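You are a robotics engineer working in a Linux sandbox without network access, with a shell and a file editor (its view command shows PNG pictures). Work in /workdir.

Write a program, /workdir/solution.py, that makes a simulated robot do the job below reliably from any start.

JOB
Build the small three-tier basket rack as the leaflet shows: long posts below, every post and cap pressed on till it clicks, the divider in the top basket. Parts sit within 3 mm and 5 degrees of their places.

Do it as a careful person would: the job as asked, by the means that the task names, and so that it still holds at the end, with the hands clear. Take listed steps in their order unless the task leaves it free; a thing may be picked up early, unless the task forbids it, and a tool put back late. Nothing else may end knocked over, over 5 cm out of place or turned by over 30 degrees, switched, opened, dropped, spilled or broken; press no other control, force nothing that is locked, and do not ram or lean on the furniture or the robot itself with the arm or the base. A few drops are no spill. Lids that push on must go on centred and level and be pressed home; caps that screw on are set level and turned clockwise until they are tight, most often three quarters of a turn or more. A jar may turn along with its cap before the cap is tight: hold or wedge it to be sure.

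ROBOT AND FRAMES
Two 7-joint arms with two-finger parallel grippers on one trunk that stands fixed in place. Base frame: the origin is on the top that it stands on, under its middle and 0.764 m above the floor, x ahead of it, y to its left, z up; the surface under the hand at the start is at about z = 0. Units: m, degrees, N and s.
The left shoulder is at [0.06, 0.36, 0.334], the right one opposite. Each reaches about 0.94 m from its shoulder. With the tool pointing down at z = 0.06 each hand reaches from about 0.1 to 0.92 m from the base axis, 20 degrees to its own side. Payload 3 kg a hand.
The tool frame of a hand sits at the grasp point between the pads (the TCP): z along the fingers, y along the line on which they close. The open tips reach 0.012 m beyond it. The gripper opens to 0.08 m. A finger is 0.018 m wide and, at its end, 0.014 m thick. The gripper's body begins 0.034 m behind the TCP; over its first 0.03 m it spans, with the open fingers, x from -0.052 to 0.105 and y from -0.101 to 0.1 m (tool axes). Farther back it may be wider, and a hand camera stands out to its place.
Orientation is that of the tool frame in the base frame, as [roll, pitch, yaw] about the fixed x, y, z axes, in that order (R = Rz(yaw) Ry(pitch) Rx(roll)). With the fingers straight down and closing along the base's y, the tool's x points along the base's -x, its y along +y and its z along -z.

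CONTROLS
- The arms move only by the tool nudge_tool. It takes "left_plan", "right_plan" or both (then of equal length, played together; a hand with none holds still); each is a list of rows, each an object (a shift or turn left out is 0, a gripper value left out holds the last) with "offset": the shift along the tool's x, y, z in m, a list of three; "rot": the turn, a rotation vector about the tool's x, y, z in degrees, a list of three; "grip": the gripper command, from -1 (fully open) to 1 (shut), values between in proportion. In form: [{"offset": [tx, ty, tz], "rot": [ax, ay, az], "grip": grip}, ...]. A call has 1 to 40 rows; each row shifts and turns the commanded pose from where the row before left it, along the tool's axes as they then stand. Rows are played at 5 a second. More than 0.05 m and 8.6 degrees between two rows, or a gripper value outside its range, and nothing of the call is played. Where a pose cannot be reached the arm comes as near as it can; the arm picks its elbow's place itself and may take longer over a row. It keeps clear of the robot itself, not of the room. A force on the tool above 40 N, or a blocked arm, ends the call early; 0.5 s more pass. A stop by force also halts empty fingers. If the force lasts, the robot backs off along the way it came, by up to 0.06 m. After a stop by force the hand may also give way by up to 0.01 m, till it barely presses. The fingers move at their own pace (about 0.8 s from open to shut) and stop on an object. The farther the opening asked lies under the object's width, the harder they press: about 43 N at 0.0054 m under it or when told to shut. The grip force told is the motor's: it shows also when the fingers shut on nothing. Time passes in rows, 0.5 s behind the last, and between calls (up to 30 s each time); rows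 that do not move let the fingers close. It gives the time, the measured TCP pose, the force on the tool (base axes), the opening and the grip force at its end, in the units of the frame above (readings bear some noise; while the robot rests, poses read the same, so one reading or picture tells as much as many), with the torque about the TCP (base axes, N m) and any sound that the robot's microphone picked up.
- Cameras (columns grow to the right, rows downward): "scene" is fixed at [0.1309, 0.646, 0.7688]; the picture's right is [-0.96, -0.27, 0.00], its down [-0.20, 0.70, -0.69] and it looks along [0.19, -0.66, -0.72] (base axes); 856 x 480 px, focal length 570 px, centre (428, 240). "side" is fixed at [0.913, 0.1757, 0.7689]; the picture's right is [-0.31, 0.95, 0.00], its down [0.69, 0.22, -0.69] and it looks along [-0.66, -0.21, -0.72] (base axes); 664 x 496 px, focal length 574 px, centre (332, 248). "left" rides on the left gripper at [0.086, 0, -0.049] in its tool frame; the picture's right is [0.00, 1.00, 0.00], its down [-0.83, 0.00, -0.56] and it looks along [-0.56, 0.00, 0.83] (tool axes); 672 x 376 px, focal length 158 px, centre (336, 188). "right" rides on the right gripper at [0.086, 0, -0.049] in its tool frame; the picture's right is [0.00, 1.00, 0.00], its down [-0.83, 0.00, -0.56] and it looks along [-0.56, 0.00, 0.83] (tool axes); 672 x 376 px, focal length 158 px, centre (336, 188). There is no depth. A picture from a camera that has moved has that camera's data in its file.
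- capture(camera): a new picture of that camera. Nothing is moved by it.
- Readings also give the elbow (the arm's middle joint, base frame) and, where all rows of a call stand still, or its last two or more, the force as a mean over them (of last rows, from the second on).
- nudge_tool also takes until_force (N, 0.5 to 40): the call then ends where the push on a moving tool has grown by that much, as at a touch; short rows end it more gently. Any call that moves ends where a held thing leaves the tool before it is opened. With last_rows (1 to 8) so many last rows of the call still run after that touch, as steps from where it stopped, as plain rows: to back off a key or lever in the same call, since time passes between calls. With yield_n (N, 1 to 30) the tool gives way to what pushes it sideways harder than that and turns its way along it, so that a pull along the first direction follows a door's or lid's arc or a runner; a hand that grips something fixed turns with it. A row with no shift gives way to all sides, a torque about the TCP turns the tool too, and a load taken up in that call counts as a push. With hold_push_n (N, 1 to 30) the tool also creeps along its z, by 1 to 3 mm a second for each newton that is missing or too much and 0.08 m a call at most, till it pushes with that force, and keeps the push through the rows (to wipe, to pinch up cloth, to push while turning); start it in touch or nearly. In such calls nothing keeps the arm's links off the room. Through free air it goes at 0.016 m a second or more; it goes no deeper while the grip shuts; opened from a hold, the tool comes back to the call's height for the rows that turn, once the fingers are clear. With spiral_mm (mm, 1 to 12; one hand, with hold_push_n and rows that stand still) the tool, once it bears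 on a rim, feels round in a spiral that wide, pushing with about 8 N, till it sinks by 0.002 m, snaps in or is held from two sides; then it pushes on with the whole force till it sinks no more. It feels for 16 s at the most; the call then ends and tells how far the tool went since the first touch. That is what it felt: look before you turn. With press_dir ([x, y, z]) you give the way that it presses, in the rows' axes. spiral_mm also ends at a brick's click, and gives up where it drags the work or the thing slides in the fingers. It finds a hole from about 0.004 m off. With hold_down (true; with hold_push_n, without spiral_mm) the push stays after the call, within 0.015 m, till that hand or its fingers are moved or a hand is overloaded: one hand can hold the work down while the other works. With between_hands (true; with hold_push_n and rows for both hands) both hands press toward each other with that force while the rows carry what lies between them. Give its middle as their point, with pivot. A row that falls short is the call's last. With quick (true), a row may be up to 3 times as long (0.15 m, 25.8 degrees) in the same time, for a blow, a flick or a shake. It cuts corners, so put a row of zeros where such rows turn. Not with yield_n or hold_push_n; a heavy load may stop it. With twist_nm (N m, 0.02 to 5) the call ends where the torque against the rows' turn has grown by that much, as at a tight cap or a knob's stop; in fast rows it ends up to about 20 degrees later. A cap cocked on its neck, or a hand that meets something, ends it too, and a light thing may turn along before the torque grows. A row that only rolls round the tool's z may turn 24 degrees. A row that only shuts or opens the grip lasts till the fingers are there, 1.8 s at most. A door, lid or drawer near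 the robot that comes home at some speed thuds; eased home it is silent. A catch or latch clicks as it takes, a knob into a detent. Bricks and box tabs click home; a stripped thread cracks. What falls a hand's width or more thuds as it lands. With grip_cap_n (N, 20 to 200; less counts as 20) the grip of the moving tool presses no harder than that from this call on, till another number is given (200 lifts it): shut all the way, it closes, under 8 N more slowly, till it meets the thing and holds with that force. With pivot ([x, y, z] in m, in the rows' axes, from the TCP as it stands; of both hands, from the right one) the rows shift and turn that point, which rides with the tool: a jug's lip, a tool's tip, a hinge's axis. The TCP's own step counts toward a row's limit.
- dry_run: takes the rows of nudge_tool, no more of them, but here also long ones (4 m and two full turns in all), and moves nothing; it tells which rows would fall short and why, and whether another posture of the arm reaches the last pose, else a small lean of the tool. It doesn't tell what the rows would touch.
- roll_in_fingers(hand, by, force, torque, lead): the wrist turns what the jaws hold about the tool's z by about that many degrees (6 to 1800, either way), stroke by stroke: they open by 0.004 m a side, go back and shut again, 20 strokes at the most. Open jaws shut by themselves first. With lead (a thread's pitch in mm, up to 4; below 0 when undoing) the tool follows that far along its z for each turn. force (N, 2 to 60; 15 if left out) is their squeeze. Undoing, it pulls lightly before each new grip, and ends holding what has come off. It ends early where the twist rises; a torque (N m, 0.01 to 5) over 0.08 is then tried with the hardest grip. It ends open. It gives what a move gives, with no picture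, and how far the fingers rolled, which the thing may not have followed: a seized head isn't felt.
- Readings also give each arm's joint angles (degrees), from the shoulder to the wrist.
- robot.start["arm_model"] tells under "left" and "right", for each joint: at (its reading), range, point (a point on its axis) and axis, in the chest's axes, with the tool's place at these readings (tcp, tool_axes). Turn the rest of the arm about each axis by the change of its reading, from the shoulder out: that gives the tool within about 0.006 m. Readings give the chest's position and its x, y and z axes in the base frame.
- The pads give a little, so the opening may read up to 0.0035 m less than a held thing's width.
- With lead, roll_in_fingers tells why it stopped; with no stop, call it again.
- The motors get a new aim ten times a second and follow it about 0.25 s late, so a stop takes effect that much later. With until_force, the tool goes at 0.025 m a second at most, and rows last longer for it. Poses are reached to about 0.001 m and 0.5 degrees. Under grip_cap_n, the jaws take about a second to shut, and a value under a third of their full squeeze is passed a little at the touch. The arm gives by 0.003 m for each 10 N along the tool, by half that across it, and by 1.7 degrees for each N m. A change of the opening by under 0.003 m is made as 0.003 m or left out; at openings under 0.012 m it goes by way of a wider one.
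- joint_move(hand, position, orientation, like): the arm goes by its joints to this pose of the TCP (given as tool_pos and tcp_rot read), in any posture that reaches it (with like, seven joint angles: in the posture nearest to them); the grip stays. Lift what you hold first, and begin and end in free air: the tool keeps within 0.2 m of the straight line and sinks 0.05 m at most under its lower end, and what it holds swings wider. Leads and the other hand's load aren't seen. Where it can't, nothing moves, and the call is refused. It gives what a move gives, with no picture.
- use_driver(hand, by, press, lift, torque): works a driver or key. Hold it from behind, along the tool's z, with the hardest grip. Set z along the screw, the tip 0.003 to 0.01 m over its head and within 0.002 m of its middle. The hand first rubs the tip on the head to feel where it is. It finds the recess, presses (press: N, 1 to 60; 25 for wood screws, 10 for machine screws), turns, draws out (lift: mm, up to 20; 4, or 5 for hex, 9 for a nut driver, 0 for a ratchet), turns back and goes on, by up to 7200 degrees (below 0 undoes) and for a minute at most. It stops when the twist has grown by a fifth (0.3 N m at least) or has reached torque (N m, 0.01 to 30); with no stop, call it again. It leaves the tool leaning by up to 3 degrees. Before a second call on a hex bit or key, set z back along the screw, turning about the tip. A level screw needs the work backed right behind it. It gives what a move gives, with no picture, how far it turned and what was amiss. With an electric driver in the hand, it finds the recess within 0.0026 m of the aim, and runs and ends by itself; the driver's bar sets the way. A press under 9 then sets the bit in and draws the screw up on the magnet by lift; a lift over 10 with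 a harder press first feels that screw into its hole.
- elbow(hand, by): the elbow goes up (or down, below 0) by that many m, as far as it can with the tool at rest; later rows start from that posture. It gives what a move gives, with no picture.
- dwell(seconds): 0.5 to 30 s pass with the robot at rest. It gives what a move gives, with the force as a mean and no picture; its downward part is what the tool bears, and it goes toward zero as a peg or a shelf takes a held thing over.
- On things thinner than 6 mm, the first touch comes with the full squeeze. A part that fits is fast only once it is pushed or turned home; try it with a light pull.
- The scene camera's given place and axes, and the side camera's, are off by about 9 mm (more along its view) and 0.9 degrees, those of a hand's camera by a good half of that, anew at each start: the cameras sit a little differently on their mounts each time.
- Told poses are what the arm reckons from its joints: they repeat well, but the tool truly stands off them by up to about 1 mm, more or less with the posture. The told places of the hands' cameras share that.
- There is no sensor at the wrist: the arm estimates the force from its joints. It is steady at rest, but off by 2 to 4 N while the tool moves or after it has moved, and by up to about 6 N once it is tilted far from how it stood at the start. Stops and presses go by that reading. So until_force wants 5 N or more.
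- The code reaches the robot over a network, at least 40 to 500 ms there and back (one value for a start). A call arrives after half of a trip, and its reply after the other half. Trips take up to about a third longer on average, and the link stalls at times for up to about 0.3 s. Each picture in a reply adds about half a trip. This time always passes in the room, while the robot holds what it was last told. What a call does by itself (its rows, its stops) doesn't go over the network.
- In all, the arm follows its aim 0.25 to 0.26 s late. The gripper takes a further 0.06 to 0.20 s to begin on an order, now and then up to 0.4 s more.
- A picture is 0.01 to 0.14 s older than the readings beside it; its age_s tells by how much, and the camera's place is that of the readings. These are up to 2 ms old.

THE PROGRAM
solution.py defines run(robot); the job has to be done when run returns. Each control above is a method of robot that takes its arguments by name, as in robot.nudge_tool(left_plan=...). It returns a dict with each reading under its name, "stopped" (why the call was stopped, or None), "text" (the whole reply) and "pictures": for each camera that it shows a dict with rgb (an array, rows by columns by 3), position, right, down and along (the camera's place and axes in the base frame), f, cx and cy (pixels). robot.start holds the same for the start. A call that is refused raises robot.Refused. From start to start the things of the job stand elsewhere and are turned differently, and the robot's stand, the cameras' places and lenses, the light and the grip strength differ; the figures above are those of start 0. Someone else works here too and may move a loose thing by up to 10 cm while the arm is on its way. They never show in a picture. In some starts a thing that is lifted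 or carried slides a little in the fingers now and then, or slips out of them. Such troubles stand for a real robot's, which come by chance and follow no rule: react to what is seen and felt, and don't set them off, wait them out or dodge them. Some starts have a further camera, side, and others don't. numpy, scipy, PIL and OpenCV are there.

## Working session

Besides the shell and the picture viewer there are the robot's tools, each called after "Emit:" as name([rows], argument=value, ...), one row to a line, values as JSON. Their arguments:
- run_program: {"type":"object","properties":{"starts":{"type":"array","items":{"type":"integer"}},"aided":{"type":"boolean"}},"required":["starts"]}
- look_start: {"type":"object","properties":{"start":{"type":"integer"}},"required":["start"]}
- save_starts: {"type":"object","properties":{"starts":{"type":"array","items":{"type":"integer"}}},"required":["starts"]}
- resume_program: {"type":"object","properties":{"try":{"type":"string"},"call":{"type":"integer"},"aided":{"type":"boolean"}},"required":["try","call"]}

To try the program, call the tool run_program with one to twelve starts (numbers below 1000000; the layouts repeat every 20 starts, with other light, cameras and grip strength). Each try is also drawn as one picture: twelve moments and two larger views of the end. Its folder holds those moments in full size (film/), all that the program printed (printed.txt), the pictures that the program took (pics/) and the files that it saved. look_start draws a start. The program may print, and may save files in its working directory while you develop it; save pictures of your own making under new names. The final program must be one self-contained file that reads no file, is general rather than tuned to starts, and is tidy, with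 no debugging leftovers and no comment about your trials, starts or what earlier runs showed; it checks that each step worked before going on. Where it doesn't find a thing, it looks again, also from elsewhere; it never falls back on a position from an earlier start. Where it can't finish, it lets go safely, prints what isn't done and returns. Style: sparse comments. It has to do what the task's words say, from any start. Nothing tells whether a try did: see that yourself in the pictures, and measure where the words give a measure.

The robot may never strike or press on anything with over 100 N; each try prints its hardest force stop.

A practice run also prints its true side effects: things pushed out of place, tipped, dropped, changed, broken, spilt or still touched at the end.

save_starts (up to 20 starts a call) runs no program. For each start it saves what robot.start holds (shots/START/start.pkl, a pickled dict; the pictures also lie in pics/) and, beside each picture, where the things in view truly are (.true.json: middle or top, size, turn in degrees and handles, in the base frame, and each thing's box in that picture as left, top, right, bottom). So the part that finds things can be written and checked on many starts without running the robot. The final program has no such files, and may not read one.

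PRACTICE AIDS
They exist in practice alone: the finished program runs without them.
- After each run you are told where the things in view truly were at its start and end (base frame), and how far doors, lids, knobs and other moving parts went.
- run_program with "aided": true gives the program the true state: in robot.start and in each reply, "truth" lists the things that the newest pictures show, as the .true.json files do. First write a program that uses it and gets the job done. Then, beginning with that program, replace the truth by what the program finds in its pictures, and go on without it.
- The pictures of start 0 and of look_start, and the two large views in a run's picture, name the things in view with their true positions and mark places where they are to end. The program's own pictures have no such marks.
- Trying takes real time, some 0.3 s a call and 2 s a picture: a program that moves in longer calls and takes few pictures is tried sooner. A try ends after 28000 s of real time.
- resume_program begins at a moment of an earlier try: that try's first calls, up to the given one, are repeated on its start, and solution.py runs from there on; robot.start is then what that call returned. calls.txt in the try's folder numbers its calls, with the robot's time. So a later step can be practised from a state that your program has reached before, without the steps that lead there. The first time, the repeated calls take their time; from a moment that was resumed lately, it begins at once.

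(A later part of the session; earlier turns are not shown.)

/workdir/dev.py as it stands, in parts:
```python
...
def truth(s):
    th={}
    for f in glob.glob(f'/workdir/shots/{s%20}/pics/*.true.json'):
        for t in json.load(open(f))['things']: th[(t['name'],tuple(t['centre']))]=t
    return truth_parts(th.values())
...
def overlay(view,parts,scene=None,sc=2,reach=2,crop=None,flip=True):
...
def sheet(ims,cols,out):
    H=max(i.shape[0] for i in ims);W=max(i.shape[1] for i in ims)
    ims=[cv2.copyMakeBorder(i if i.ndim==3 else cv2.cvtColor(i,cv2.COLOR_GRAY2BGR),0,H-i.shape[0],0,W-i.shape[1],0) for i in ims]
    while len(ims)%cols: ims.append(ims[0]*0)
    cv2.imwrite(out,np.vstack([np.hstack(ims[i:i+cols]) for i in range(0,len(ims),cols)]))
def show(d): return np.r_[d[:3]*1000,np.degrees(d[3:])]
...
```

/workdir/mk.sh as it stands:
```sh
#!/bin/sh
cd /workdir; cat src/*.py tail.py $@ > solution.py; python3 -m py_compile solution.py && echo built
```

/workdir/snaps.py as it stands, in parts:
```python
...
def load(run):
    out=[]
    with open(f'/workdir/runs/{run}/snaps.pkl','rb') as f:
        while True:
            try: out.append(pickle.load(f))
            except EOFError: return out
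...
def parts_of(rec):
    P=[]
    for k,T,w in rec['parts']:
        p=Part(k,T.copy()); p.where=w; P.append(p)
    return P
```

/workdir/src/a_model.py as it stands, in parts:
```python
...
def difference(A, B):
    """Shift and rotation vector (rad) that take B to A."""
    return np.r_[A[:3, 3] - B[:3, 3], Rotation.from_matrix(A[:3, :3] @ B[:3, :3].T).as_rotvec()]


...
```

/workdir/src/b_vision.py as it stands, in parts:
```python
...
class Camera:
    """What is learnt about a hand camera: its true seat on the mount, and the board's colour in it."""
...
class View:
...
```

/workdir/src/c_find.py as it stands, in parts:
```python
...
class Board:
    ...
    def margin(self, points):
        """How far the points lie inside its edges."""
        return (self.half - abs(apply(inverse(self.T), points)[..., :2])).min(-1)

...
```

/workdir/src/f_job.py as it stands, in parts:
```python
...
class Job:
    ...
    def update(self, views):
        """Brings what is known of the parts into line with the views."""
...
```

```bash
cd /workdir; cat src/f_job.py; cat tail.py
```

```text
GRIPPED = {'long post': 0.0148, 'short post': 0.0148, 'cap': 0.0177, 'basket': 0.009, 'divider': 0.003}
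ENTRY = {'long post': PEG, 'short post': SPIGOT - BOSS, 'cap': SPIGOT - BOSS, 'basket': SPIGOT, 'divider': 0.030}
HOLD_DOUBT = {'long post': (0.7, 0.7, 1.5, 0.3, 2, 0.01), 'short post': (0.7, 0.7, 1.5, 0.3, 2, 0.01),
              'cap': (0.3, 0.3, 0.3, 0.3, 1, 0.01), 'basket': (3, 1.5, 2, 3, 3, 1), 'divider': (1, 0.7, 1.5, 0.5, 3, 0.5)}
SEARCH = [(0, 0), (0, 0), (1.2, 0), (-1.2, 0), (0, 1.0), (0, -1.0), (2.4, 0), (-2.4, 0)]
OVER_LOOSE = 0.125
ATTEMPTS = 4


class Job:
    def __init__(self, robot):
        self.link = Link(robot)
        self.world = World([Arm(self.link, 'left'), Arm(self.link, 'right')])
        self.arm = self.helper = self.held = self.hold = self.errand = self.trying = None

    # Getting about

    def park(self, arm):
        rest = pose((0.40, 0.62 * arm.side, 0.5), pointing(30 * arm.side))
        way = self.route(arm, rest, arm.opening) if self.world.board else None
        arm.move(way[0] if way else raised(arm.aim, max(0.36 - arm.aim[2, 3], 0.001)))
        arm.cross(rest)
        # With the shoulder square, the other hand can come closest to it.
        arm.take_posture(arm.solve([rest], arm.joints + arm.joints[0] * np.array([-1, 0, 1, 0, 0, 0, 0]))[0][0])

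    def use(self, arm):
        """Makes this the working arm, with the other one out of the way."""
        for other in (self.helper, self.arm):
            if other not in (arm, None):
                self.park(other)
        self.arm, self.helper = arm, None

    def route(self, arm, goal, opening):
        """Up, across and down to the goal, by the lowest way that has room; None if there is none."""
        start, load = arm.aim, None
        room = self.world.room(self.held, more=[a.skin(a.T) for a in (self.arm, self.helper) if a not in (arm, None)])
        under = np.vstack([box(*b) for b in HAND + finger_boxes(opening)])
        if self.held:
            corners = apply(self.hold, self.held.shape.vertices)
            load, under = (corners.min(0), corners.max(0)), np.vstack([under, corners])
        step = difference(goal, start)
        if np.linalg.norm(step[:2]) < 0.012 and np.linalg.norm(step[3:]) < 0.15:
            return [goal]
        lowest = OVER_LOOSE - min((under @ T[2, :3]).min() for T in (start, goal))
        for z in np.arange(max(min(start[2, 3], goal[2, 3]), lowest), 0.56, 0.025):
            first, second = (raised(T, max(z - T[2, 3], 0)) for T in (start, goal))
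            if np.isfinite(room.strain(arm, arm.between(first, second), opening, load, 0.012)).all():
                return [first, second, goal]
        return None

    def follow(self, way, opening=None):
        for goal, go in zip(way, (self.arm.move, self.arm.cross, self.arm.move)):
            if len(way) == 1 or np.linalg.norm(difference(goal, self.arm.aim)) > 0.002:
                go(goal, opening=opening)

    def travel(self, goal, opening=None):
        way = self.route(self.arm, goal, self.arm.opening if opening is None else opening)
        if way is None:
            raise Trouble(f'no free way for the {self.arm.name} arm')
        self.follow(way, opening)

    # Looking

    def look(self):
        """A picture of the scene; what is in the hand only hides it."""
        view = self.arm.look()
        if self.held:
            view.free *= view.uncovered([apply(view.tool @ self.hold, s.vertices) for s in self.held.shape.solids])
        return view

    def look_from(self, spot, yaw, pitch=0):
        """A picture from over the spot, as low as there is room for; none if there is no room."""
        poses = [pose((*spot[:2], z + 0.08 * bool(self.held)), pointing(yaw, pitch)) for z in (0.18, 0.22, 0.27, 0.32, 0.37)]
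        for goal, strain in zip(poses, self.world.room(self.held).strain(self.arm, poses, 0.08, spare=0.02)):
            way = self.route(self.arm, goal, 0.08) if strain < 3.5 else None
            if way:
                self.follow(way, None if self.held else 0.08)
                return [self.look()]
        return []

    def tour(self, arm):
        """Pictures of the board's middle and of the end that is far from this arm, from all sides."""
        self.use(arm)
        far, middle, near = apply(self.world.board.T, [(0.03, -0.22 * arm.side, 0), (0.02, 0, 0), (-0.03, 0, 0)])
        yaws = np.array([30, -90, -210]) * arm.side
        stops = [(far, yaw) for yaw in yaws] + [(middle, yaw) for yaw in yaws[::-1]] + [(middle, 0, 30), (near, 0, -15)]
        return [view for stop in stops for view in self.look_from(*stop)]

    def first_survey(self):
        """Finds the board and the baskets, and calibrates both hand cameras on them."""
        world, views = self.world, []
        for arm in world.arms:
            self.park(arm)
        self.use(world.arms[0])
        for y in (0.2, 0.0, -0.2):
            self.arm.cross(pose((0.38, y, 0.38), pointing(0, 25)), opening=0.08)
            views.append(self.arm.look())
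        learn_wood(self.arm.camera, views)
        world.board, views = Board(views), []
        for arm in world.arms:
            seen = self.tour(arm)
            learn_wood(arm.camera, seen)
            views += seen
        spots = [T for T in basket_spots(views, 0.057) if world.board.margin(T[:3, 3]) > -0.03]
        if len(spots) < 3:
            raise Trouble('not all baskets are in sight')
        baskets, cameras = [Part('basket', T) for T in spots[:3]], [arm.camera for arm in world.arms]
        fit([Body([b], (10, 10, 4, 0.5, 0.5, 5)) for b in baskets], views, baskets, (8, 5, 3, 2), cameras)
        baskets.sort(key=lambda b: -b.T[2, 3])
        baskets = [standing(kind, b.T) for kind, b in zip(('footed basket', 'basket', 'basket'), baskets)]
        fit([resting(b) for b in baskets], views, baskets, (3, 2, 2), cameras)
        for view in views:
            view.grade()
        world.board = Board(views)
        world.board.find_leaflet(views)
        world.rack, world.loose = baskets[:1], baskets[1:]
        self.update(views)

    def track_rack(self, views, others=(), reaches=(5, 3, 2, 2), tilt=0.25):
        rack = self.world.rack
        level = standing('footed basket', rack[0].T).T @ inverse(rack[0].T)
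        for part in rack:
            part.T = level @ part.T
        fit([Body(rack, (4, 4, 0.5 + tilt, tilt, tilt, 2)), *others], views, self.world.parts, reaches)

    def update(self, views):
        """Brings what is known of the parts into line with the views."""
        world = self.world
        if not views:
            return
        self.track_rack(views)
        if share(world.rack, views, world.parts) < 0.35:
            self.refind_rack(views)
        scene = [p for p in world.parts if p is not self.held]
        for part in [p for p in world.loose if p is not self.held]:
            close = nearest(views, part.middle, 6)
            fit([resting(part)], close, scene, (4, 2, 2))
            seen, expected = support([part], close, scene)
            if expected > 15 and seen < 0.35 * expected:
                world.loose.remove(part)
        if 'basket' in world.missing():
            for T in basket_spots(views, BOARD_Z + BASKET_HEIGHT, [p for p in world.parts if p.shape.pink]):
                basket = Part('basket', T)
                fit([Body([basket], (10, 10, 3, 2, 2, 5))], views, world.parts, (8, 5, 3, 2))
                if 'basket' in world.missing() and share([basket], views, world.parts) > 0.45:
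                    world.loose.append(basket)
        wanted = [kind for kind in world.missing() if kind != 'basket']
        hidden_by = [p for p in world.parts if not p.shape.pink]
        world.loose += find_white(views, world.board, world.parts, hidden_by, wanted)

    def refind_rack(self, views):
        rack = self.world.rack
        top = max((p for p in rack if p.shape.pink), key=lambda p: p.T[2, 3])
        shape, best = [inverse(top.T) @ p.T for p in rack], (0.0, [p.T for p in rack])
        for spot, spin in product(basket_spots(views, top.T[2, 3]), spins('basket')):
            for part, T in zip(rack, shape):
                part.T = spot @ spin @ T
            self.track_rack(views, reaches=(8, 5, 3, 2))
            moved = difference(rack[0].T, best[1][0])
            sure = share(rack, views, rack) - 0.3 * np.linalg.norm(moved[:2]) - 0.01 * abs(moved[5])
            best = max(best, (sure, [p.T for p in rack]), key=lambda b: b[0])
        for part, T in zip(rack, best[1]):
            part.T = T
        if best[0] < 0.35:
            raise Trouble('the rack is not to be found')

    def survey(self):
        """Looks round from where the hand is, and all over if something is still missing."""
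        world = self.world
        if not world.rack:
            return self.first_survey()
        here = apply(world.board.T, np.clip(apply(inverse(world.board.T), self.arm.T[:3, 3]), (-0.03, -0.25, 0), (0.05, 0.25, 0)))
        views = [view for yaw in (30, -90, -210) for view in self.look_from(here, yaw * self.arm.side)]
        self.update(views)
        if world.missing() and not self.held:
            self.update([view for arm in sorted(world.arms, key=lambda a: a is not self.arm) for view in self.tour(arm)])

    # Taking and setting

    def take(self, move):
        arm, part, world = move.arm, move.part, self.world
        self.use(arm)
        for _ in range(3):
            goal, was = part.T @ move.grasp, part.middle
            self.trying = goal
            self.travel(raised(goal, part.span[1] + 0.026 - goal[2, 3]), OPENING[part.kind])
            view = arm.look()
            fit([resting(part)], [view], world.parts, (6, 4, 2, 2))
            if share([part], [view], world.parts) < 0.3:
                raise Trouble(f'the {part.kind} is no longer where it was')
            if np.linalg.norm(part.middle - was) < 0.004:
                break
        goal = part.T @ move.grasp
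        arm.settle(raised(goal, arm.T[2, 3] - goal[2, 3] - 0.008), 0.0008)
        if not arm.sink(arm.T[2, 3] - goal[2, 3], 9):
            raise Trouble(f'the fingers met something at the {part.kind}')
        arm.settle(goal, 0.0008)
        arm.grip(0)
        self.held, self.hold = part, centred(part.kind, inverse(arm.T) @ part.T)
        self.check_grip()
        arm.rise(0.03)

    def gripped(self):
        return abs(self.arm.opening - GRIPPED[self.held.kind]) < min(0.003, GRIPPED[self.held.kind] / 2)

    def check_grip(self):
        if not self.gripped():
            raise Trouble(f'the {self.held.kind} is not in the fingers')

    def sight(self, tilt=0.25):
        """Measures the held part and the rack in one picture; tells how well the rack shows."""
        self.check_grip()
        view, part = self.arm.look(), self.held
        part.T = view.tool @ self.hold
        self.track_rack([view], [Body([part], HOLD_DOUBT[part.kind], view.tool)], tilt=tilt)
        self.hold = inverse(view.tool) @ part.T
        return share(self.world.rack, [view], self.world.parts)

    def let_go(self):
        arm, part = self.arm, self.held
        part.T = arm.T @ self.hold
        arm.ease()
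        arm.grip(OPENING[part.kind])
        self.held = None
        arm.rise(part.span[1] + 0.035 - arm.T[2, 3])

    def stand(self, spot):
        """Stands the held part on the board."""
        arm, part, world = self.arm, self.held, self.world
        cost, _, spin = world.put(world.room(part), arm, part.kind, [spot], inverse(self.hold))
        goal = spot @ spin @ inverse(self.hold)
        self.travel(raised(goal, 0.02))
        self.check_grip()
        arm.sink(0.016, 8)
        arm.sink(0.006, 5, step=0.001)
        self.let_go()
        part.T = spot
        view = arm.look()
        fit([resting(part)], [view], world.parts, (6, 4, 2, 2))
        if share([part], [view], world.parts) < 0.3:
            raise Trouble(f'the {part.kind} does not stand where it was put')

    def start_on(self, place):
        """Lowers the held part till it has begun to go onto its place on the rack."""
        arm, part, rack = self.arm, self.held, self.world.rack
        entry = ENTRY[part.kind]

        def tool(height):
            return raised(rack[0].T @ place, height) @ inverse(self.hold)

        self.trying = tool(0)
        if part.kind == 'basket':
            self.travel(tool(entry + 0.05))
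            self.sight()
        self.travel(tool(entry + 0.016))
        for offset in SEARCH:
            clear = self.sight()
            if clear < 0.25:
                raise Trouble('the rack is no longer where it was')
            aside = arm.T[:3, :2] @ offset * (1e-3, 1e-3, 0)
            arm.settle(shifted(tool(entry + 0.010), aside), 0.001)
            arm.settle(shifted(tool(entry + 0.0035), aside), 0.0004)
            free, hold = arm.push, self.hold
            # On a miss the rack may tip instead of pushing back, so a picture has to confirm it.
            if arm.sink(0.008, 6, step=0.0006) and arm.push < free + 4 and self.sight(tilt=3) > 0.7 * clear:
                off = difference(part.T, rack[0].T @ place)
                if np.linalg.norm(off[:2]) < 0.003 and off[2] < entry - 0.002 and np.linalg.norm(off[3:5]) < 0.04:
                    self.hold = hold
                    return
            arm.line(raised(arm.aim, 0.02), step=0.004)
        raise Trouble(f'the {part.kind} does not go on')

    def mount(self):
        """Brings the held part to one of its open places and pushes it home."""
        arm, part, world = self.arm, self.held, self.world
        kind, slots = world.to_do[0]
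        cost, k, spin = world.put(world.room(part), arm, kind, [world.rack[0].T @ T for T in slots], inverse(self.hold))
        clicks = self.link.clicks
        self.start_on(slots[k] @ spin)
        arm.sink(difference(arm.T @ self.hold, world.rack[0].T @ slots[k])[2] + 0.001, 5, step=0.0015)
        # The bare footed basket would tip under a push on one corner; its posts are pressed in pairs.
        if kind in ('short post', 'cap') and self.link.clicks == clicks:
            arm.press(30, 0.004)
        part.clicked = self.link.clicks > clicks
        self.let_go()
        part.T = world.rack[0].T @ slots.pop(k) @ spin
        world.loose.remove(part)
        world.rack.append(part)
        self.track_rack([arm.look()])

    def press_pair(self, part):
        """Presses a post or cap home while the other hand holds down the opposite corner."""
        world = self.world
        opposite = max((p for p in world.rack if p.kind == part.kind), key=lambda p: np.linalg.norm(p.middle - part.middle))
        touches = world.touch_both([part, opposite])
        if not touches:
            raise Trouble(f'the hands cannot both get at the {part.kind}s')
        for arm, _, goal in sorted(touches, key=lambda t: t[0] is not self.arm):
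            if arm is not self.arm:
                self.arm, self.helper = arm, self.arm
            self.trying = goal
            self.travel(raised(goal, 0.02), 0.0)
        for arm, one, goal in touches:
            arm.settle(raised(goal, 0.004), 0.001)
            if arm.sink(0.008, 5, step=0.001) and arm.push < 3:
                raise Trouble(f'the {one.kind} is not under the fingers')
        for arm, one, _ in touches:
            if not one.clicked:
                one.clicked = arm.press(35, 0.004)
                arm.ease()
        for arm, _, _ in touches:
            arm.rise(0.025)
        self.track_rack([self.look()])
        if not (part.clicked and opposite.clicked):
            raise Trouble(f'a {part.kind} did not click')

    def step(self):
        world = self.world
        kind, slots = world.to_do[0]
        if not slots:
            unclicked = [p for p in world.rack if p.kind in ROUND and not p.clicked]
            return self.press_pair(unclicked[0]) if unclicked else world.to_do.pop(0)
        if not self.held:
            move = world.clearing_move() if len(slots) == len(CORNERS) else None
            self.errand = move or world.next_move(self.arm)
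            if not self.errand:
                raise Trouble(f'no {kind} is within reach')
            self.take(self.errand)
        if isinstance(self.errand.target, np.ndarray):
            self.stand(self.errand.target)
        else:
            self.mount()

    def back_off(self):
        if self.held and not self.gripped():
            self.world.loose.remove(self.held)
            self.held = None
        for arm in filter(None, (self.arm, self.helper)):
            arm.aim = arm.T
            arm.rise(np.clip(0.3 - arm.T[2, 3], 0.02, 0.04))
        if self.arm:
            self.use(self.arm)

    def build(self):
        world, setbacks = self.world, Counter()
        while world.to_do and setbacks[len(world.rack)] < ATTEMPTS:
            try:
                self.back_off()
                self.survey()
                while world.to_do:
                    self.step()
            except (Trouble, self.link.robot.Refused) as trouble:
                print(f'Looking again: {trouble}.')
                setbacks[len(world.rack)] += 1
                if self.trying is not None:
                    world.shunned.append(self.trying)
                self.trying = None
        self.use(None)


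def run(robot):
    Job(robot).build()

# ---- development logging (not part of the final program)
import pickle, traceback, time as _time
np.set_printoptions(precision=2, suppress=True, linewidth=200)
_log = []; _views = []; _S = {'n': 0, 'job': None}
def log(*a):
    with open('log.txt', 'a') as f: print(*a, file=f)
def _mm(v): return np.round(np.asarray(v) * 1000, 1)
def _d(A, B):
    d = difference(A, B); return np.r_[d[:3] * 1000, np.degrees(d[3:])].round(1)
_call = Link.call
def call(self, control, **k):
    r = _call(self, control, **k); _S['n'] += 1
    h = k.get('hand') or ('left' if 'left_plan' in k else 'right' if 'right_plan' in k or not (_S['job'] and getattr(_S['job'], 'arm', None)) else _S['job'].arm.name)
    odd = [l for l in r['text'].splitlines() if ':' not in l or not (l.startswith(('left_', 'right_', 'chest', 'time', 'truth', 'things')))]
    odd = [l for l in odd if 'joints allow' not in l]
    log(f"  #{_S['n']} t{r['time']:.0f} {h[0]}{len(k.get(h + '_plan', [])) or control} {_mm(r[h + '_tool_pos'])} F{np.round(r[h + '_ft_force'], 1)} w{r[h + '_gripper_width'] * 1000:.1f}",
        f"u{k['until_force']}" if 'until_force' in k else '', np.round(r[h + '_joint angles']).astype(int) if (len(k.get(h + '_plan', [])) > 8 or control != 'nudge_tool') and 'until_force' not in k else '', ' | '.join(odd)[:200])
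    return r
Link.call = call
_look = Arm.look
def look(self):
    b = self.bias.copy(); rob = self.link.robot; cap = rob.capture; got = []
    class P:
        def capture(s, **k): got.append(cap(**k)); return got[0]
    self.link.robot = P()
    try: v = _look(self)
    finally: self.link.robot = rob
    _S['n'] += 1; v.n = _S['n']; v.hand = self.name; v.truth = got[0].get('truth'); v.opening = self.opening; _S['view'] = v
    log(f"  #{_S['n']} look {self.name} bias{_mm(self.bias)}")
    return v
Arm.look = look
def _snap(tag):
    j = _S['job']; v = _S.get('view')
    if v is None or j.world.board is None: return
    rec = dict(tag=tag, n=v.n, hand=v.hand, opening=v.opening, seat=v.camera.seat.copy(), wood=v.camera.wood, truth=v.truth, told=v.told,
               parts=[(p.kind, p.T.copy(), 'rack' if p in j.world.rack else 'held' if p is j.held else 'loose') for p in j.world.parts],
               extra=[{k: x for k, x in vars(p).items() if k not in ('kind', 'T', 'shape')} for p in j.world.parts],
               arms=[dict({k: x for k, x in vars(a).items() if k not in ('link', 'camera')}, camera=dict(vars(a.camera))) for a in j.world.arms], arm=j.arm and j.arm.name,
               board=dict(vars(j.world.board)), to_do=[(k, list(T)) for k, T in j.world.to_do], hold=j.hold, calls=_S['n'])
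    with open('snaps.pkl', 'ab') as f: pickle.dump(rec, f)
def restore(robot, rec):
    j = Job.__new__(Job); j.link = Link(robot); arms = []; _S['job'] = j; _S['n'] = rec['calls']
    j.link.call('dwell', seconds=0.5)
    for d in rec['arms']:
        a = Arm.__new__(Arm); vars(a).update(d); a.link = j.link; a.camera = Camera(); vars(a.camera).update(d['camera']); arms.append(a)
        if a.aim is None: a.aim = a.T
    w = j.world = World(arms); w.board = Board.__new__(Board); vars(w.board).update(rec['board']); w.to_do = rec['to_do']
    j.held = j.helper = j.trying = None; j.errand = Move(0, 0, 0, 0, 0); j.hold = rec['hold']; j.arm = {a.name: a for a in arms}.get(rec['arm'])
    for (k, T, where), extra in zip(rec['parts'], rec['extra']):
        p = Part(k, T); vars(p).update(extra); (w.rack if where == 'rack' else w.loose).append(p)
        if where == 'held': j.held = p
    return j
def _wrap(name, after=None):
    f = getattr(Job, name)
    def g(self, *a, **k):
        _S['job'] = self; t = _time.process_time()
        info = ''
        if a and isinstance(a[0], Move):
            m = a[0]; T = m.part.T @ m.grasp
            info = f'{m.part.kind} {_mm(m.part.middle)} {m.arm.name} cost {m.cost:.1f} yaw {np.degrees(np.arctan2(-T[0, 1], T[1, 1])):.0f} pitch {np.degrees(np.arcsin(-T[2, 0])):.0f}'
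        if name != 'sight': log(f'{name} {info}')
        hold = self.hold
        try: r = f(self, *a, **k)
        except Trouble as e:
            log(f'TROUBLE in {name}: {e}'); _snap(name + ' trouble'); raise
        if after: after(self, hold, r)
        _snap(name)
        return r
    setattr(Job, name, g)
def _sighted(j, hold, r):
    P = j.world.parts; v = _S['view']
    log(f'  sight hold change {_d(j.hold, hold)} rack {_mm(j.world.rack[0].T[:3, 3])} {heading(j.world.rack[0].T):.1f} lean {lean(j.world.rack[0].T):.1f} share held {share([j.held], [v], P):.2f} rack {share(j.world.rack, [v], P):.2f}')
def _mounted(j, *_):
    v = _S['view']; P = j.world.parts; p = j.world.rack[-1]; q = Part(p.kind, p.T.copy()); Q = [x for x in P if x is not p] + [q]
    fit([Body([q], (2, 2, 3, 3, 3, 2 if p.kind not in ROUND else 0.01))], [v], Q, (4, 2, 2))
    log('  mounted', p.kind, 'clicked', p.clicked, 'off', _d(q.T, p.T), f'share {share([p], [v], P):.2f} rack {_mm(j.world.rack[0].T[:3, 3])} {heading(j.world.rack[0].T):.1f}')
def _listed(j, *_):
    log('  parts', [(p.kind, _mm(p.middle).round().astype(int).tolist(), round(lean(p.T))) for p in j.world.loose], 'missing', j.world.missing())
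for _n, _a in (('first_survey', None), ('update', _listed), ('take', None), ('stand', None), ('mount', _mounted), ('sight', _sighted), ('let_go', None), ('back_off', None), ('press_pair', None)):
    if hasattr(Job, _n): _wrap(_n, _a)
_run = run
def run(robot):
    try: experiment(restore(robot, pickle.loads(STATE))) if 'STATE' in globals() else _run(robot)
    except Exception:
        log(traceback.format_exc()); print(traceback.format_exc()[-600:])
    print('cpu', round(_time.process_time()), 'calls', _S['n'])
```

```bash
cd /workdir; cat ed.py lg.py sh.sh snaps.py fa.py sv.py sh_.py sl.py u14.py; ls runs | tail -30
```

```text
def sub(f,a,b):
    s=open(f).read(); assert s.count(a)==1,(f,a,s.count(a)); open(f,'w').write(s.replace(a,b))
def between(f,a,b,new):
    s=open(f).read(); assert s.count(a)==1,(f,a,s.count(a)); i=s.index(a); j=s.index(b,i+1) if b else len(s)
    open(f,'w').write(s[:i]+new+s[j:])
# python3 lg.py RUN [all] : compact event log
import sys,re,glob
for d in [f'/workdir/runs/{sys.argv[1]}_start{s}' for s in sys.argv[2:]] or sorted(glob.glob(f'/workdir/runs/{sys.argv[1]}*')):
    print('==',d.split('/')[-1]); out=[]; last=''
    try: L=open(d+'/log.txt').read().splitlines()
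    except OSError: continue
    for l in L:
        m=re.match(r'  #(\d+) t(\d+)',l)
        if m:
            last=f'#{m[1]}'
            if 'heard' in l: out.append('*'+l.split('heard:')[1].split('|')[0].strip())
            if 'stopped' in l and 'as much as was asked' not in l: out.append(f'[{last} '+l[l.index('stopped'):][:90]+']')
        elif l.startswith('take'):
            w=l.split(); out.append(f"\n{last} take {l[5:].split('[')[0]}{'L' if 'left' in l else 'R'} c{w[w.index('cost')+1]}")
        elif l.startswith('  sight'):
            v=[float(x) for x in l.split('[')[1].split(']')[0].split()]; big=max(map(abs,v[:3]))>1.5 or max(map(abs,v[3:]))>2
            out.append('s'+(str(v) if big else ''))
        elif l.startswith('  mounted'):
            out.append('ok'+l.split('off')[1].split('rack')[0].rstrip() if 'basket' in l or 'divider' in l else 'ok')
        elif l.startswith('TROUBLE'): out.append(f'\n{last} '+l)
        elif l.startswith(('stand','press_pair')): out.append(('\n'+last+' ' if l[0]=='p' else '')+l.strip())
        elif l.startswith('  parts'): out.append('upd missing'+l.split('missing')[1])
        elif l.startswith('Traceback') or 'Error' in l: out.append('\n'+l)
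        elif l.startswith('  note dry'): out.append('d')
        elif l.startswith('  note'): out.append(l[6:])
    print(' '.join(out)); print('end',[l[:14] for l in L if l.startswith('  #') and ' t' in l][-1:])
show () 
{ 
    awk -v a=$2 -v b=$3 '{ if (match($0,/^  #[0-9]+/)) n=substr($0,4,RLENGTH-3)+0; if (n>=a && n<=b) print }' runs/$1/log.txt | grep -v '#.* look ' | cut -c1-${4:-190}
}
from dev import *
from PIL import Image
import os
def load(run):
    out=[]
    with open(f'/workdir/runs/{run}/snaps.pkl','rb') as f:
        while True:
            try: out.append(pickle.load(f))
            except EOFError: return out
def view_of(run,rec):
    best=None
    for j in glob.glob(f'/workdir/runs/{run}/pics/*_{rec["hand"]}.json'):
        d=json.load(open(j)); d=d.get('camera',d)
        e=np.linalg.norm(np.array(d['position'])-rec['told'][:3,3])+1e-6*abs(int(os.path.basename(j).split('_')[0])-rec['n'])
        if best is None or e<best[0]: best=(e,j,d)
    e,j,d=best; d=dict(d); d['rgb']=np.array(Image.open(j[:-4]+'png').convert('RGB'))
    c=Camera(); c.seat=rec['seat']; c.wood=rec['wood']
    v=View(d,c,rec['opening']); v.file=j; return v
def parts_of(rec):
    P=[]
    for k,T,w in rec['parts']:
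        p=Part(k,T.copy()); p.where=w; P.append(p)
    return P
from snaps import *
def world_of(r):
    st=pickle.load(open('shots/0/start.pkl','rb'))
    class L: reply=st
    arms=[]
    for d in r['arms']:
        a=Arm.__new__(Arm); vars(a).update(d); a.link=L; a.camera=Camera(); vars(a.camera).update(d['camera']); arms.append(a)
    w=World(arms); w.board=Board.__new__(Board); vars(w.board).update(r['board']); w.to_do=r['to_do']
    for (k,T,where),x in zip(r['parts'],r['extra']):
        p=Part(k,T.copy()); vars(p).update(x); p.where=where; (w.rack if where=='rack' else w.loose).append(p)
    return w
if __name__=='__main__':
  for run,i in (('016_start7',102),('016_start8',104),('016_start11',95),('016_start4',91),('016_start10',88)):
    r=load(run)[i]; w=world_of(r); T=r['told']@inverse(CAMERA); T[2,3]=0.068 if 'trouble' in r['tag'] else 0.061; a=w.arms[0]
    q,J,A,room=a.solve([T]); print(run,'leaflet',show(difference(w.board.leaflet,np.eye(4))).round(),'q',q[0].round())
    R=w.room()
    for n,p in (('wrist',J[0,4]),('j7',J[0,6]),('heel',T[:3,3]-0.207*T[:3,2]),('fore.3',J[0,4]*.7+J[0,3]*.3)):
        print('   ',n,(p*1000).round(),'to parts',round(R.tree.query(p)[0]*1000),'to leaflet',round(-apply(inverse(w.board.leaflet),p)[0]*1000))
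# python3 sv.py RUN call call ... : overlays of the snapshots nearest to these calls
from snaps import *
run=sys.argv[1]; R=load(run); ims=[]
for c in map(int,sys.argv[2:]):
    r=min((r for r in R if r['tag'] in('sight','take trouble','mount','take','stand','update','update trouble')),key=lambda r:abs(r['n']-c)); v=view_of(run,r); P=parts_of(r)
    im=overlay(v,P,P,sc=2); cv2.putText(im,f"{r['n']} {r['tag']}",(5,25),0,0.8,(0,255,255),2); ims.append(im[100:,200:-200] if 0 else im)
    if r['truth']:
        F=[p for p in truth_parts(r['truth']) if p.kind=='footed basket']
        if F: print(r['n'],r['tag'],'rack est',(P[0].T[:3,3]*1000).round(1),round(heading(P[0].T),1),'true',F[0].T[:3,3]*1000,heading(F[0].T))
sheet([i[:,172:-172] for i in ims],2,'v/a.png')
# held part: estimate against truth for sight snapshots
from snaps import *
run=sys.argv[1]; a,b=int(sys.argv[2]),int(sys.argv[3]); ims=[]
for r in load(run):
    if r['tag']=='sight' and a<=r['n']<=b:
        P=parts_of(r); h=[p for p in P if p.where=='held'][0]; tool=r['told']@inverse(CAMERA)
        t=min((t for t in r['truth'] if NAMES.get(t['name'])==h.kind),key=lambda t:np.linalg.norm(np.array(t['centre'])-h.middle))
        F=[t for t in r['truth'] if 'footed' in t['name']]
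        print(r['n'],'tool',(tool[:3,3]*1000).round(1),'est',(h.middle*1000).round(1),round(lean(h.T),1),'true',t['centre'],t['tilt'],t['foot_top_z'],'rack',(P[0].T[:3,3]*1000).round(1),round(heading(P[0].T),1),F and (F[0]['centre'],F[0]['yaw'],F[0]['tilt']))
        if len(ims)<4: v=view_of(run,r); ims.append(overlay(v,P,P,sc=4,crop=(apply(h.T,(0,0,0.03)),75)))
sheet(ims,4,'v/a.png')
# true slide of held parts between take and each sight
from snaps import *
def true_local(r):
    P=parts_of(r); h=[p for p in P if p.where=='held']
    if not h or not r['truth']: return
    h=h[0]; tool=r['told']@inverse(CAMERA); c=[t for t in r['truth'] if NAMES.get(t['name'])==h.kind]
    if not c: return
    t=min(c,key=lambda t:np.linalg.norm(np.array(t['centre'])-h.middle)); return h,t,tool
for s in sys.argv[2:]:
    out=[]; hold=None
    for r in load(f'{sys.argv[1]}_start{s}'):
        if r['tag']=='take': hold=r['hold']; first=True
        if r['tag']=='sight' and hold is not None and first:
            x=true_local(r)
            if not x: continue
            h,t,tool=x; q=Part(h.kind,tool@hold); d=(np.array(t['centre'])-q.middle)@tool[:3,:3]*1000; e=(np.array(t['centre'])-h.middle)@tool[:3,:3]*1000; first=False
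            out.append(f"{r['n']}{h.kind[0]}{d.round().astype(int).tolist()}t{t['tilt']}".replace(' ','')+('!%s'%e.round().astype(int) if abs(e).max()>1.6 else ''))
    print(s,' '.join(out))
from u11 import *
for s in map(int,sys.argv[1:]):
    arms,P,F,b=setup(s); t=time.time(); out=[]
    W=World(arms); W.board=b; W.rack=[F]; W.loose=[p for p in P if p is not F]; last=None
    while W.to_do:
        kind,slots=W.to_do[0]
        if len(slots) in (4,) or kind=='basket':
          for _ in range(6):
            m=W.clearing_move()
            if not m: break
            out.append(f'[cap {(m.part.T[:2,3]*1000).round().astype(int)}>{(m.target[:2,3]*1000).round().astype(int)} {m.arm.name[0]}{m.cost:.1f}]'); m.part.T=m.target; last=m.arm
        m=W.next_move(last)
        if not m:
            out.append(f'FAIL {kind} {[(p.T[:2,3]*1000).round() for p in W.loose if p.kind==kind]}'); W.to_do.pop(0); continue
        c=m.cost-8*np.linalg.norm((m.part.middle-F.middle)[:2])
        out.append(f'{kind[0]}{m.arm.name[0].upper()}{c:.1f}'+(f'/{ang(m.part.T@m.grasp)[1]}' if ang(m.part.T@m.grasp)[1] else '')); last=m.arm
        m.part.T=F.T@slots.pop(m.target); W.loose.remove(m.part); W.rack.append(m.part)
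        if not slots: W.to_do.pop(0)
    print(s,round(time.time()-t),' '.join(out),flush=True)
007_start0
007_start12
007_start16
007_start18
007_start2
007_start9
008_start0
009_start0
010_start0
011_start0
012_start0
013_start0
013_start1
013_start2
013_start3
014_start1
015_start1
016_start0
016_start1
016_start10
016_start11
016_start2
016_start3
016_start4
016_start5
016_start6
016_start7
016_start8
016_start9
017_start0
```

View /workdir/start0/pics/000_scene.png

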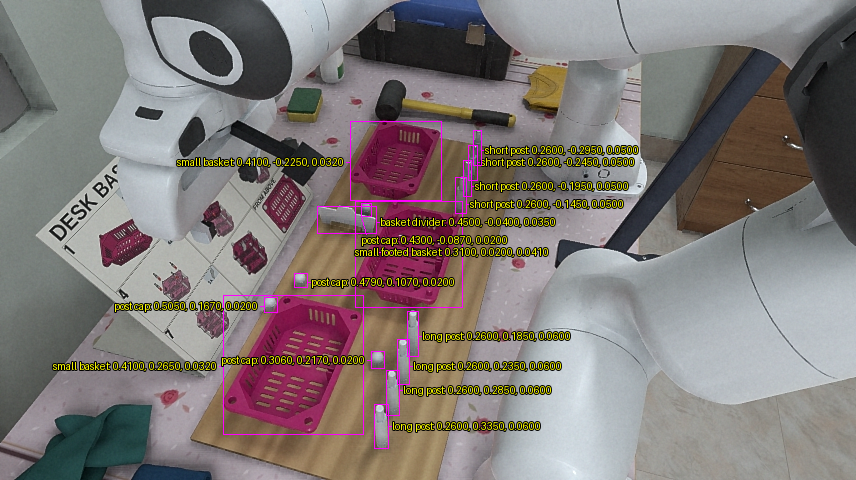

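View /workdir/start0/pics/000_side.png

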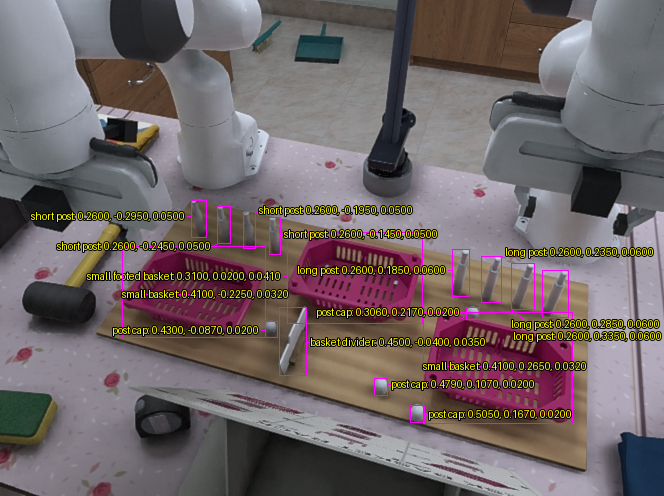

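```bash
cd /workdir; cat dev.py u11.py; ls shots; ls runs/016_start5 runs/016_start5/pics | head -30; ./mk.sh
```

```text
import glob, json, pickle, sys, time
exec(''.join(open(f).read() for f in sorted(glob.glob('/workdir/src/*.py'))))
np.set_printoptions(precision=2,suppress=True,linewidth=170)
NAMES={'small footed basket':'footed basket','small basket':'basket','long post':'long post','short post':'short post','post cap':'cap','basket divider':'divider'}
def truth_parts(things):
    out=[]
    for t in things:
        k=NAMES.get(t['name'])
        if not k: continue
        x,y,z=t['centre']; f,top=t['foot_top_z']
        if k=='footed basket': T=pose((x,y,top-0.012),turn('z',t['yaw']))
        elif k=='basket': T=pose((x,y,top),turn('z',t['yaw']))
        elif k=='divider': T=pose((x,y,f),turn('z',t['yaw']+90))
        else: T=pose((x,y,f))
        out.append(Part(k,T))
    return out
def truth(s):
    th={}
    for f in glob.glob(f'/workdir/shots/{s%20}/pics/*.true.json'):
        for t in json.load(open(f))['things']: th[(t['name'],tuple(t['centre']))]=t
    return truth_parts(th.values())
def survey_views(s,run='007'):
    data=pickle.load(open(f'/workdir/runs/{run}_start{s}/survey.pkl','rb'))[0]
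    cams={'left':Camera(),'right':Camera()}
    vs=[]
    for h,p,o in data:
        v=View(p,cams[h],o); v.hand=h; vs.append(v)
    return vs,cams
def overlay(view,parts,scene=None,sc=2,reach=2,crop=None,flip=True):
    im=cv2.resize(view.rgb[...,::-1].astype(np.uint8),None,fx=sc,fy=sc,interpolation=cv2.INTER_CUBIC)
    allp=[]
    for p in parts:
        e=Edges(view,p,scene or parts,reach)
        if not len(e.points): continue
        px=view.project(apply(p.T,e.points))[0]; allp.append(px)
        for q,f,w,x in zip(px,e.found,e.weight,e.expected):
            c=(0,255,0) if w>0.3*x else (255,128,0)
            cv2.circle(im,tuple((((q+0.5)*sc-0.5)*16).round().astype(int)),10,c,-1,cv2.LINE_AA,4)
    if crop is not None:
        c=(view.project(np.array(crop[0]))[0]*sc).astype(int); r=crop[1]*sc
        im=cv2.copyMakeBorder(im,r,r,r,r,0); c=np.clip(c,0,[672*sc,376*sc]); im=im[c[1]:c[1]+2*r,c[0]:c[0]+2*r]
    return np.ascontiguousarray(im[::-1,::-1]) if flip else im
def sheet(ims,cols,out):
    H=max(i.shape[0] for i in ims);W=max(i.shape[1] for i in ims)
    ims=[cv2.copyMakeBorder(i if i.ndim==3 else cv2.cvtColor(i,cv2.COLOR_GRAY2BGR),0,H-i.shape[0],0,W-i.shape[1],0) for i in ims]
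    while len(ims)%cols: ims.append(ims[0]*0)
    cv2.imwrite(out,np.vstack([np.hstack(ims[i:i+cols]) for i in range(0,len(ims),cols)]))
def show(d): return np.r_[d[:3]*1000,np.degrees(d[3:])]
def rectify(view,T,half=(0.02,0.02),res=0.0001,grid=0.005):
    xs=np.arange(-half[0],half[0]+res/2,res); ys=np.arange(-half[1],half[1]+res/2,res)
    X,Y=np.meshgrid(xs,ys); px=view.project(apply(T,np.stack([X,Y,0*X],-1)))[0]
    im=np.clip(view.read(view.rgb,px,cv2.INTER_CUBIC),0,255)[...,::-1].astype(np.uint8).copy()
    if grid:
        for x in np.arange(-round(half[0]/grid),round(half[0]/grid)+1)*grid:
            for y in np.arange(-round(half[1]/grid),round(half[1]/grid)+1)*grid:
                cv2.circle(im,(int(round((x+half[0])/res)),int(round((y+half[1])/res))),2 if x==0 and y==0 else 1,(255,255,0),-1)
    return im
from dev import *
def setup(s):
    st=pickle.load(open(f'shots/{s}/start.pkl','rb'))
    class R: start=st
    L=Link(R); arms=[Arm(L,'left'),Arm(L,'right')]; P=truth(s)
    F=[p for p in P if p.kind=='footed basket'][0]; D=[p for p in P if p.kind=='long post']
    D.sort(key=lambda p:p.T[1,3]); a=np.degrees(np.arctan2(*(D[-1].T[:2,3]-D[0].T[:2,3])[::-1]))-90
    b=Board.__new__(Board); b.T=pose(D[0].T[:3,3],turn('z',a))@pose((0.086,-0.165,0)); b.half=np.array([0.168,0.377])
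    st=np.linspace(-1,1,15); b.top=apply(b.T,[(x*b.half[0],y*b.half[1],0) for x in st for y in st]); b.leaflet=b.behind(0.015,30,0)
    return arms,P,F,b
def ang(T): return round(float(np.degrees(np.arctan2(-T[0,1],T[1,1])))),round(float(np.degrees(np.arcsin(-T[2,0]))))
if __name__=='__main__':
  for s in map(int,sys.argv[1:]):
    arms,P,F,b=setup(s); t=time.time()
    full=[F]+[Part(k,F.T@T) for k,Ts in places() for T in Ts if k!='divider']
    out=[]
    for p in P:
        if p.kind in('cap','divider'):
            rest=[q for q in P if q.kind in ('cap','divider') and q is not p and p.kind=='cap']
            r=Room(b,full+rest); c=min((c,a.name[0],ang(p.T@g)) for a in arms for c,g in ways_to_take(r,a,p))
            txt=f'{p.kind[0]}{(p.T[:2,3]*1000).round().astype(int)} {c[0]:.1f}{c[1]}{c[2]}'
            if c[0]>2.5 and p.kind=='cap':
                r=Room(b,[q for q in P if q is not p]); c=min((c,a.name[0],ang(p.T@g)) for a in arms for c,g in ways_to_take(r,a,p)); txt+=f' NOW {c[0]:.1f}{c[2]}'
            out.append(txt)
    print(s,round(time.time()-t),' | '.join(out),flush=True)
0
1
10
11
12
13
14
15
16
17
18
19
2
3
4
5
6
7
8
9
runs/016_start5:
calls.txt
film
film.png
log.txt
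pics
printed.txt
snaps.pkl
solution.py

runs/016_start5/pics:
000_left.json
000_left.png
000_right.json
000_right.png
000_scene.json
000_scene.png
000_side.json
000_side.png
005_left.json
005_left.png
008_left.json
008_left.png
010_left.json
010_left.png
014_left.json
014_left.png
020_left.json
020_left.png
026_left.json
built
```

```bash
cd /workdir; cat > snaps2.py <<'EOF'
from snaps import *
def views_between(run,a,b,rec):
    cams={}
    for d in rec['arms']:
        c=Camera(); vars(c).update(d['camera']); cams[d['name']]=c
    out=[]
    for j in sorted(glob.glob(f'/workdir/runs/{run}/pics/*.json'),key=lambda j:int(os.path.basename(j).split('_')[0])):
        n,h=os.path.basename(j)[:-5].split('_')[:2]; n=int(n)
        if h in cams and a<=n<=b and n>0:
            d=json.load(open(j)); d=dict(d.get('camera',d)); d['rgb']=np.array(Image.open(j[:-4]+'png').convert('RGB'))
            v=View(d,cams[h],0.08); v.n=n; v.hand=h; out.append(v)
    return out
def board_of(rec):
    b=Board.__new__(Board); vars(b).update(rec['board']); return b
EOF
cat > x1.py <<'EOF'
from snaps2 import *
run='016_start5'; R=load(run); r=[x for x in R if x['tag']=='first_survey'][0]
V=views_between(run,11,r['n'],r); print(len(V),[(v.n,v.hand[0]) for v in V]); b=board_of(r); print(show(difference(b.T,np.eye(4))),b.half,[ (a['name'],a['camera']['wood']) for a in r['arms']])
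P=parts_of(r)
for p in truth(5): print(p.kind,(p.middle*1000).round(), 'margin',round(b.margin(p.middle)*1000), min(np.linalg.norm(p.middle-q.middle) for q in P).round(4))
sheet([overlay(v,P,P,sc=1) for v in V[:6]+V[8:11]],3,'v/a.png')
EOF
python3 x1.py
```

```text
11 [(14, 'l'), (20, 'l'), (26, 'l'), (30, 'l'), (34, 'l'), (38, 'l'), (41, 'l'), (45, 'l'), (53, 'r'), (59, 'r'), (65, 'r')]
[345.21  21.02   9.     0.     0.    -0.24] [0.17 0.38] [('left', [0.6339918971061707, 0.25406110286712646]), ('right', [0.6368827223777771, 0.2419588416814804])]
footed basket [310.  20.  43.] margin 135 0.0004
basket [419. 281.  32.] margin 97 0.0019
basket [ 410. -225.   32.] margin 104 0.0002
divider [450. -40.  35.] margin 65 0.0007
long post [260. 185.  60.] margin 84 0.0028
long post [260. 235.  60.] margin 84 0.0507
long post [260. 285.  60.] margin 84 0.1007
long post [260. 335.  60.] margin 65 0.1507
short post [ 260. -145.   50.] margin 85 0.0013
short post [ 260. -195.   50.] margin 86 0.0009
short post [ 260. -245.   50.] margin 86 0.0004
short post [ 260. -295.   50.] margin 63 0.0004
cap [311. 235.  20.] margin 135 0.084
cap [441. -67.  20.] margin 74 0.0004
cap [471.  21.  20.] margin 44 0.0005
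cap [425.  16.  20.] margin 90 0.0003
```

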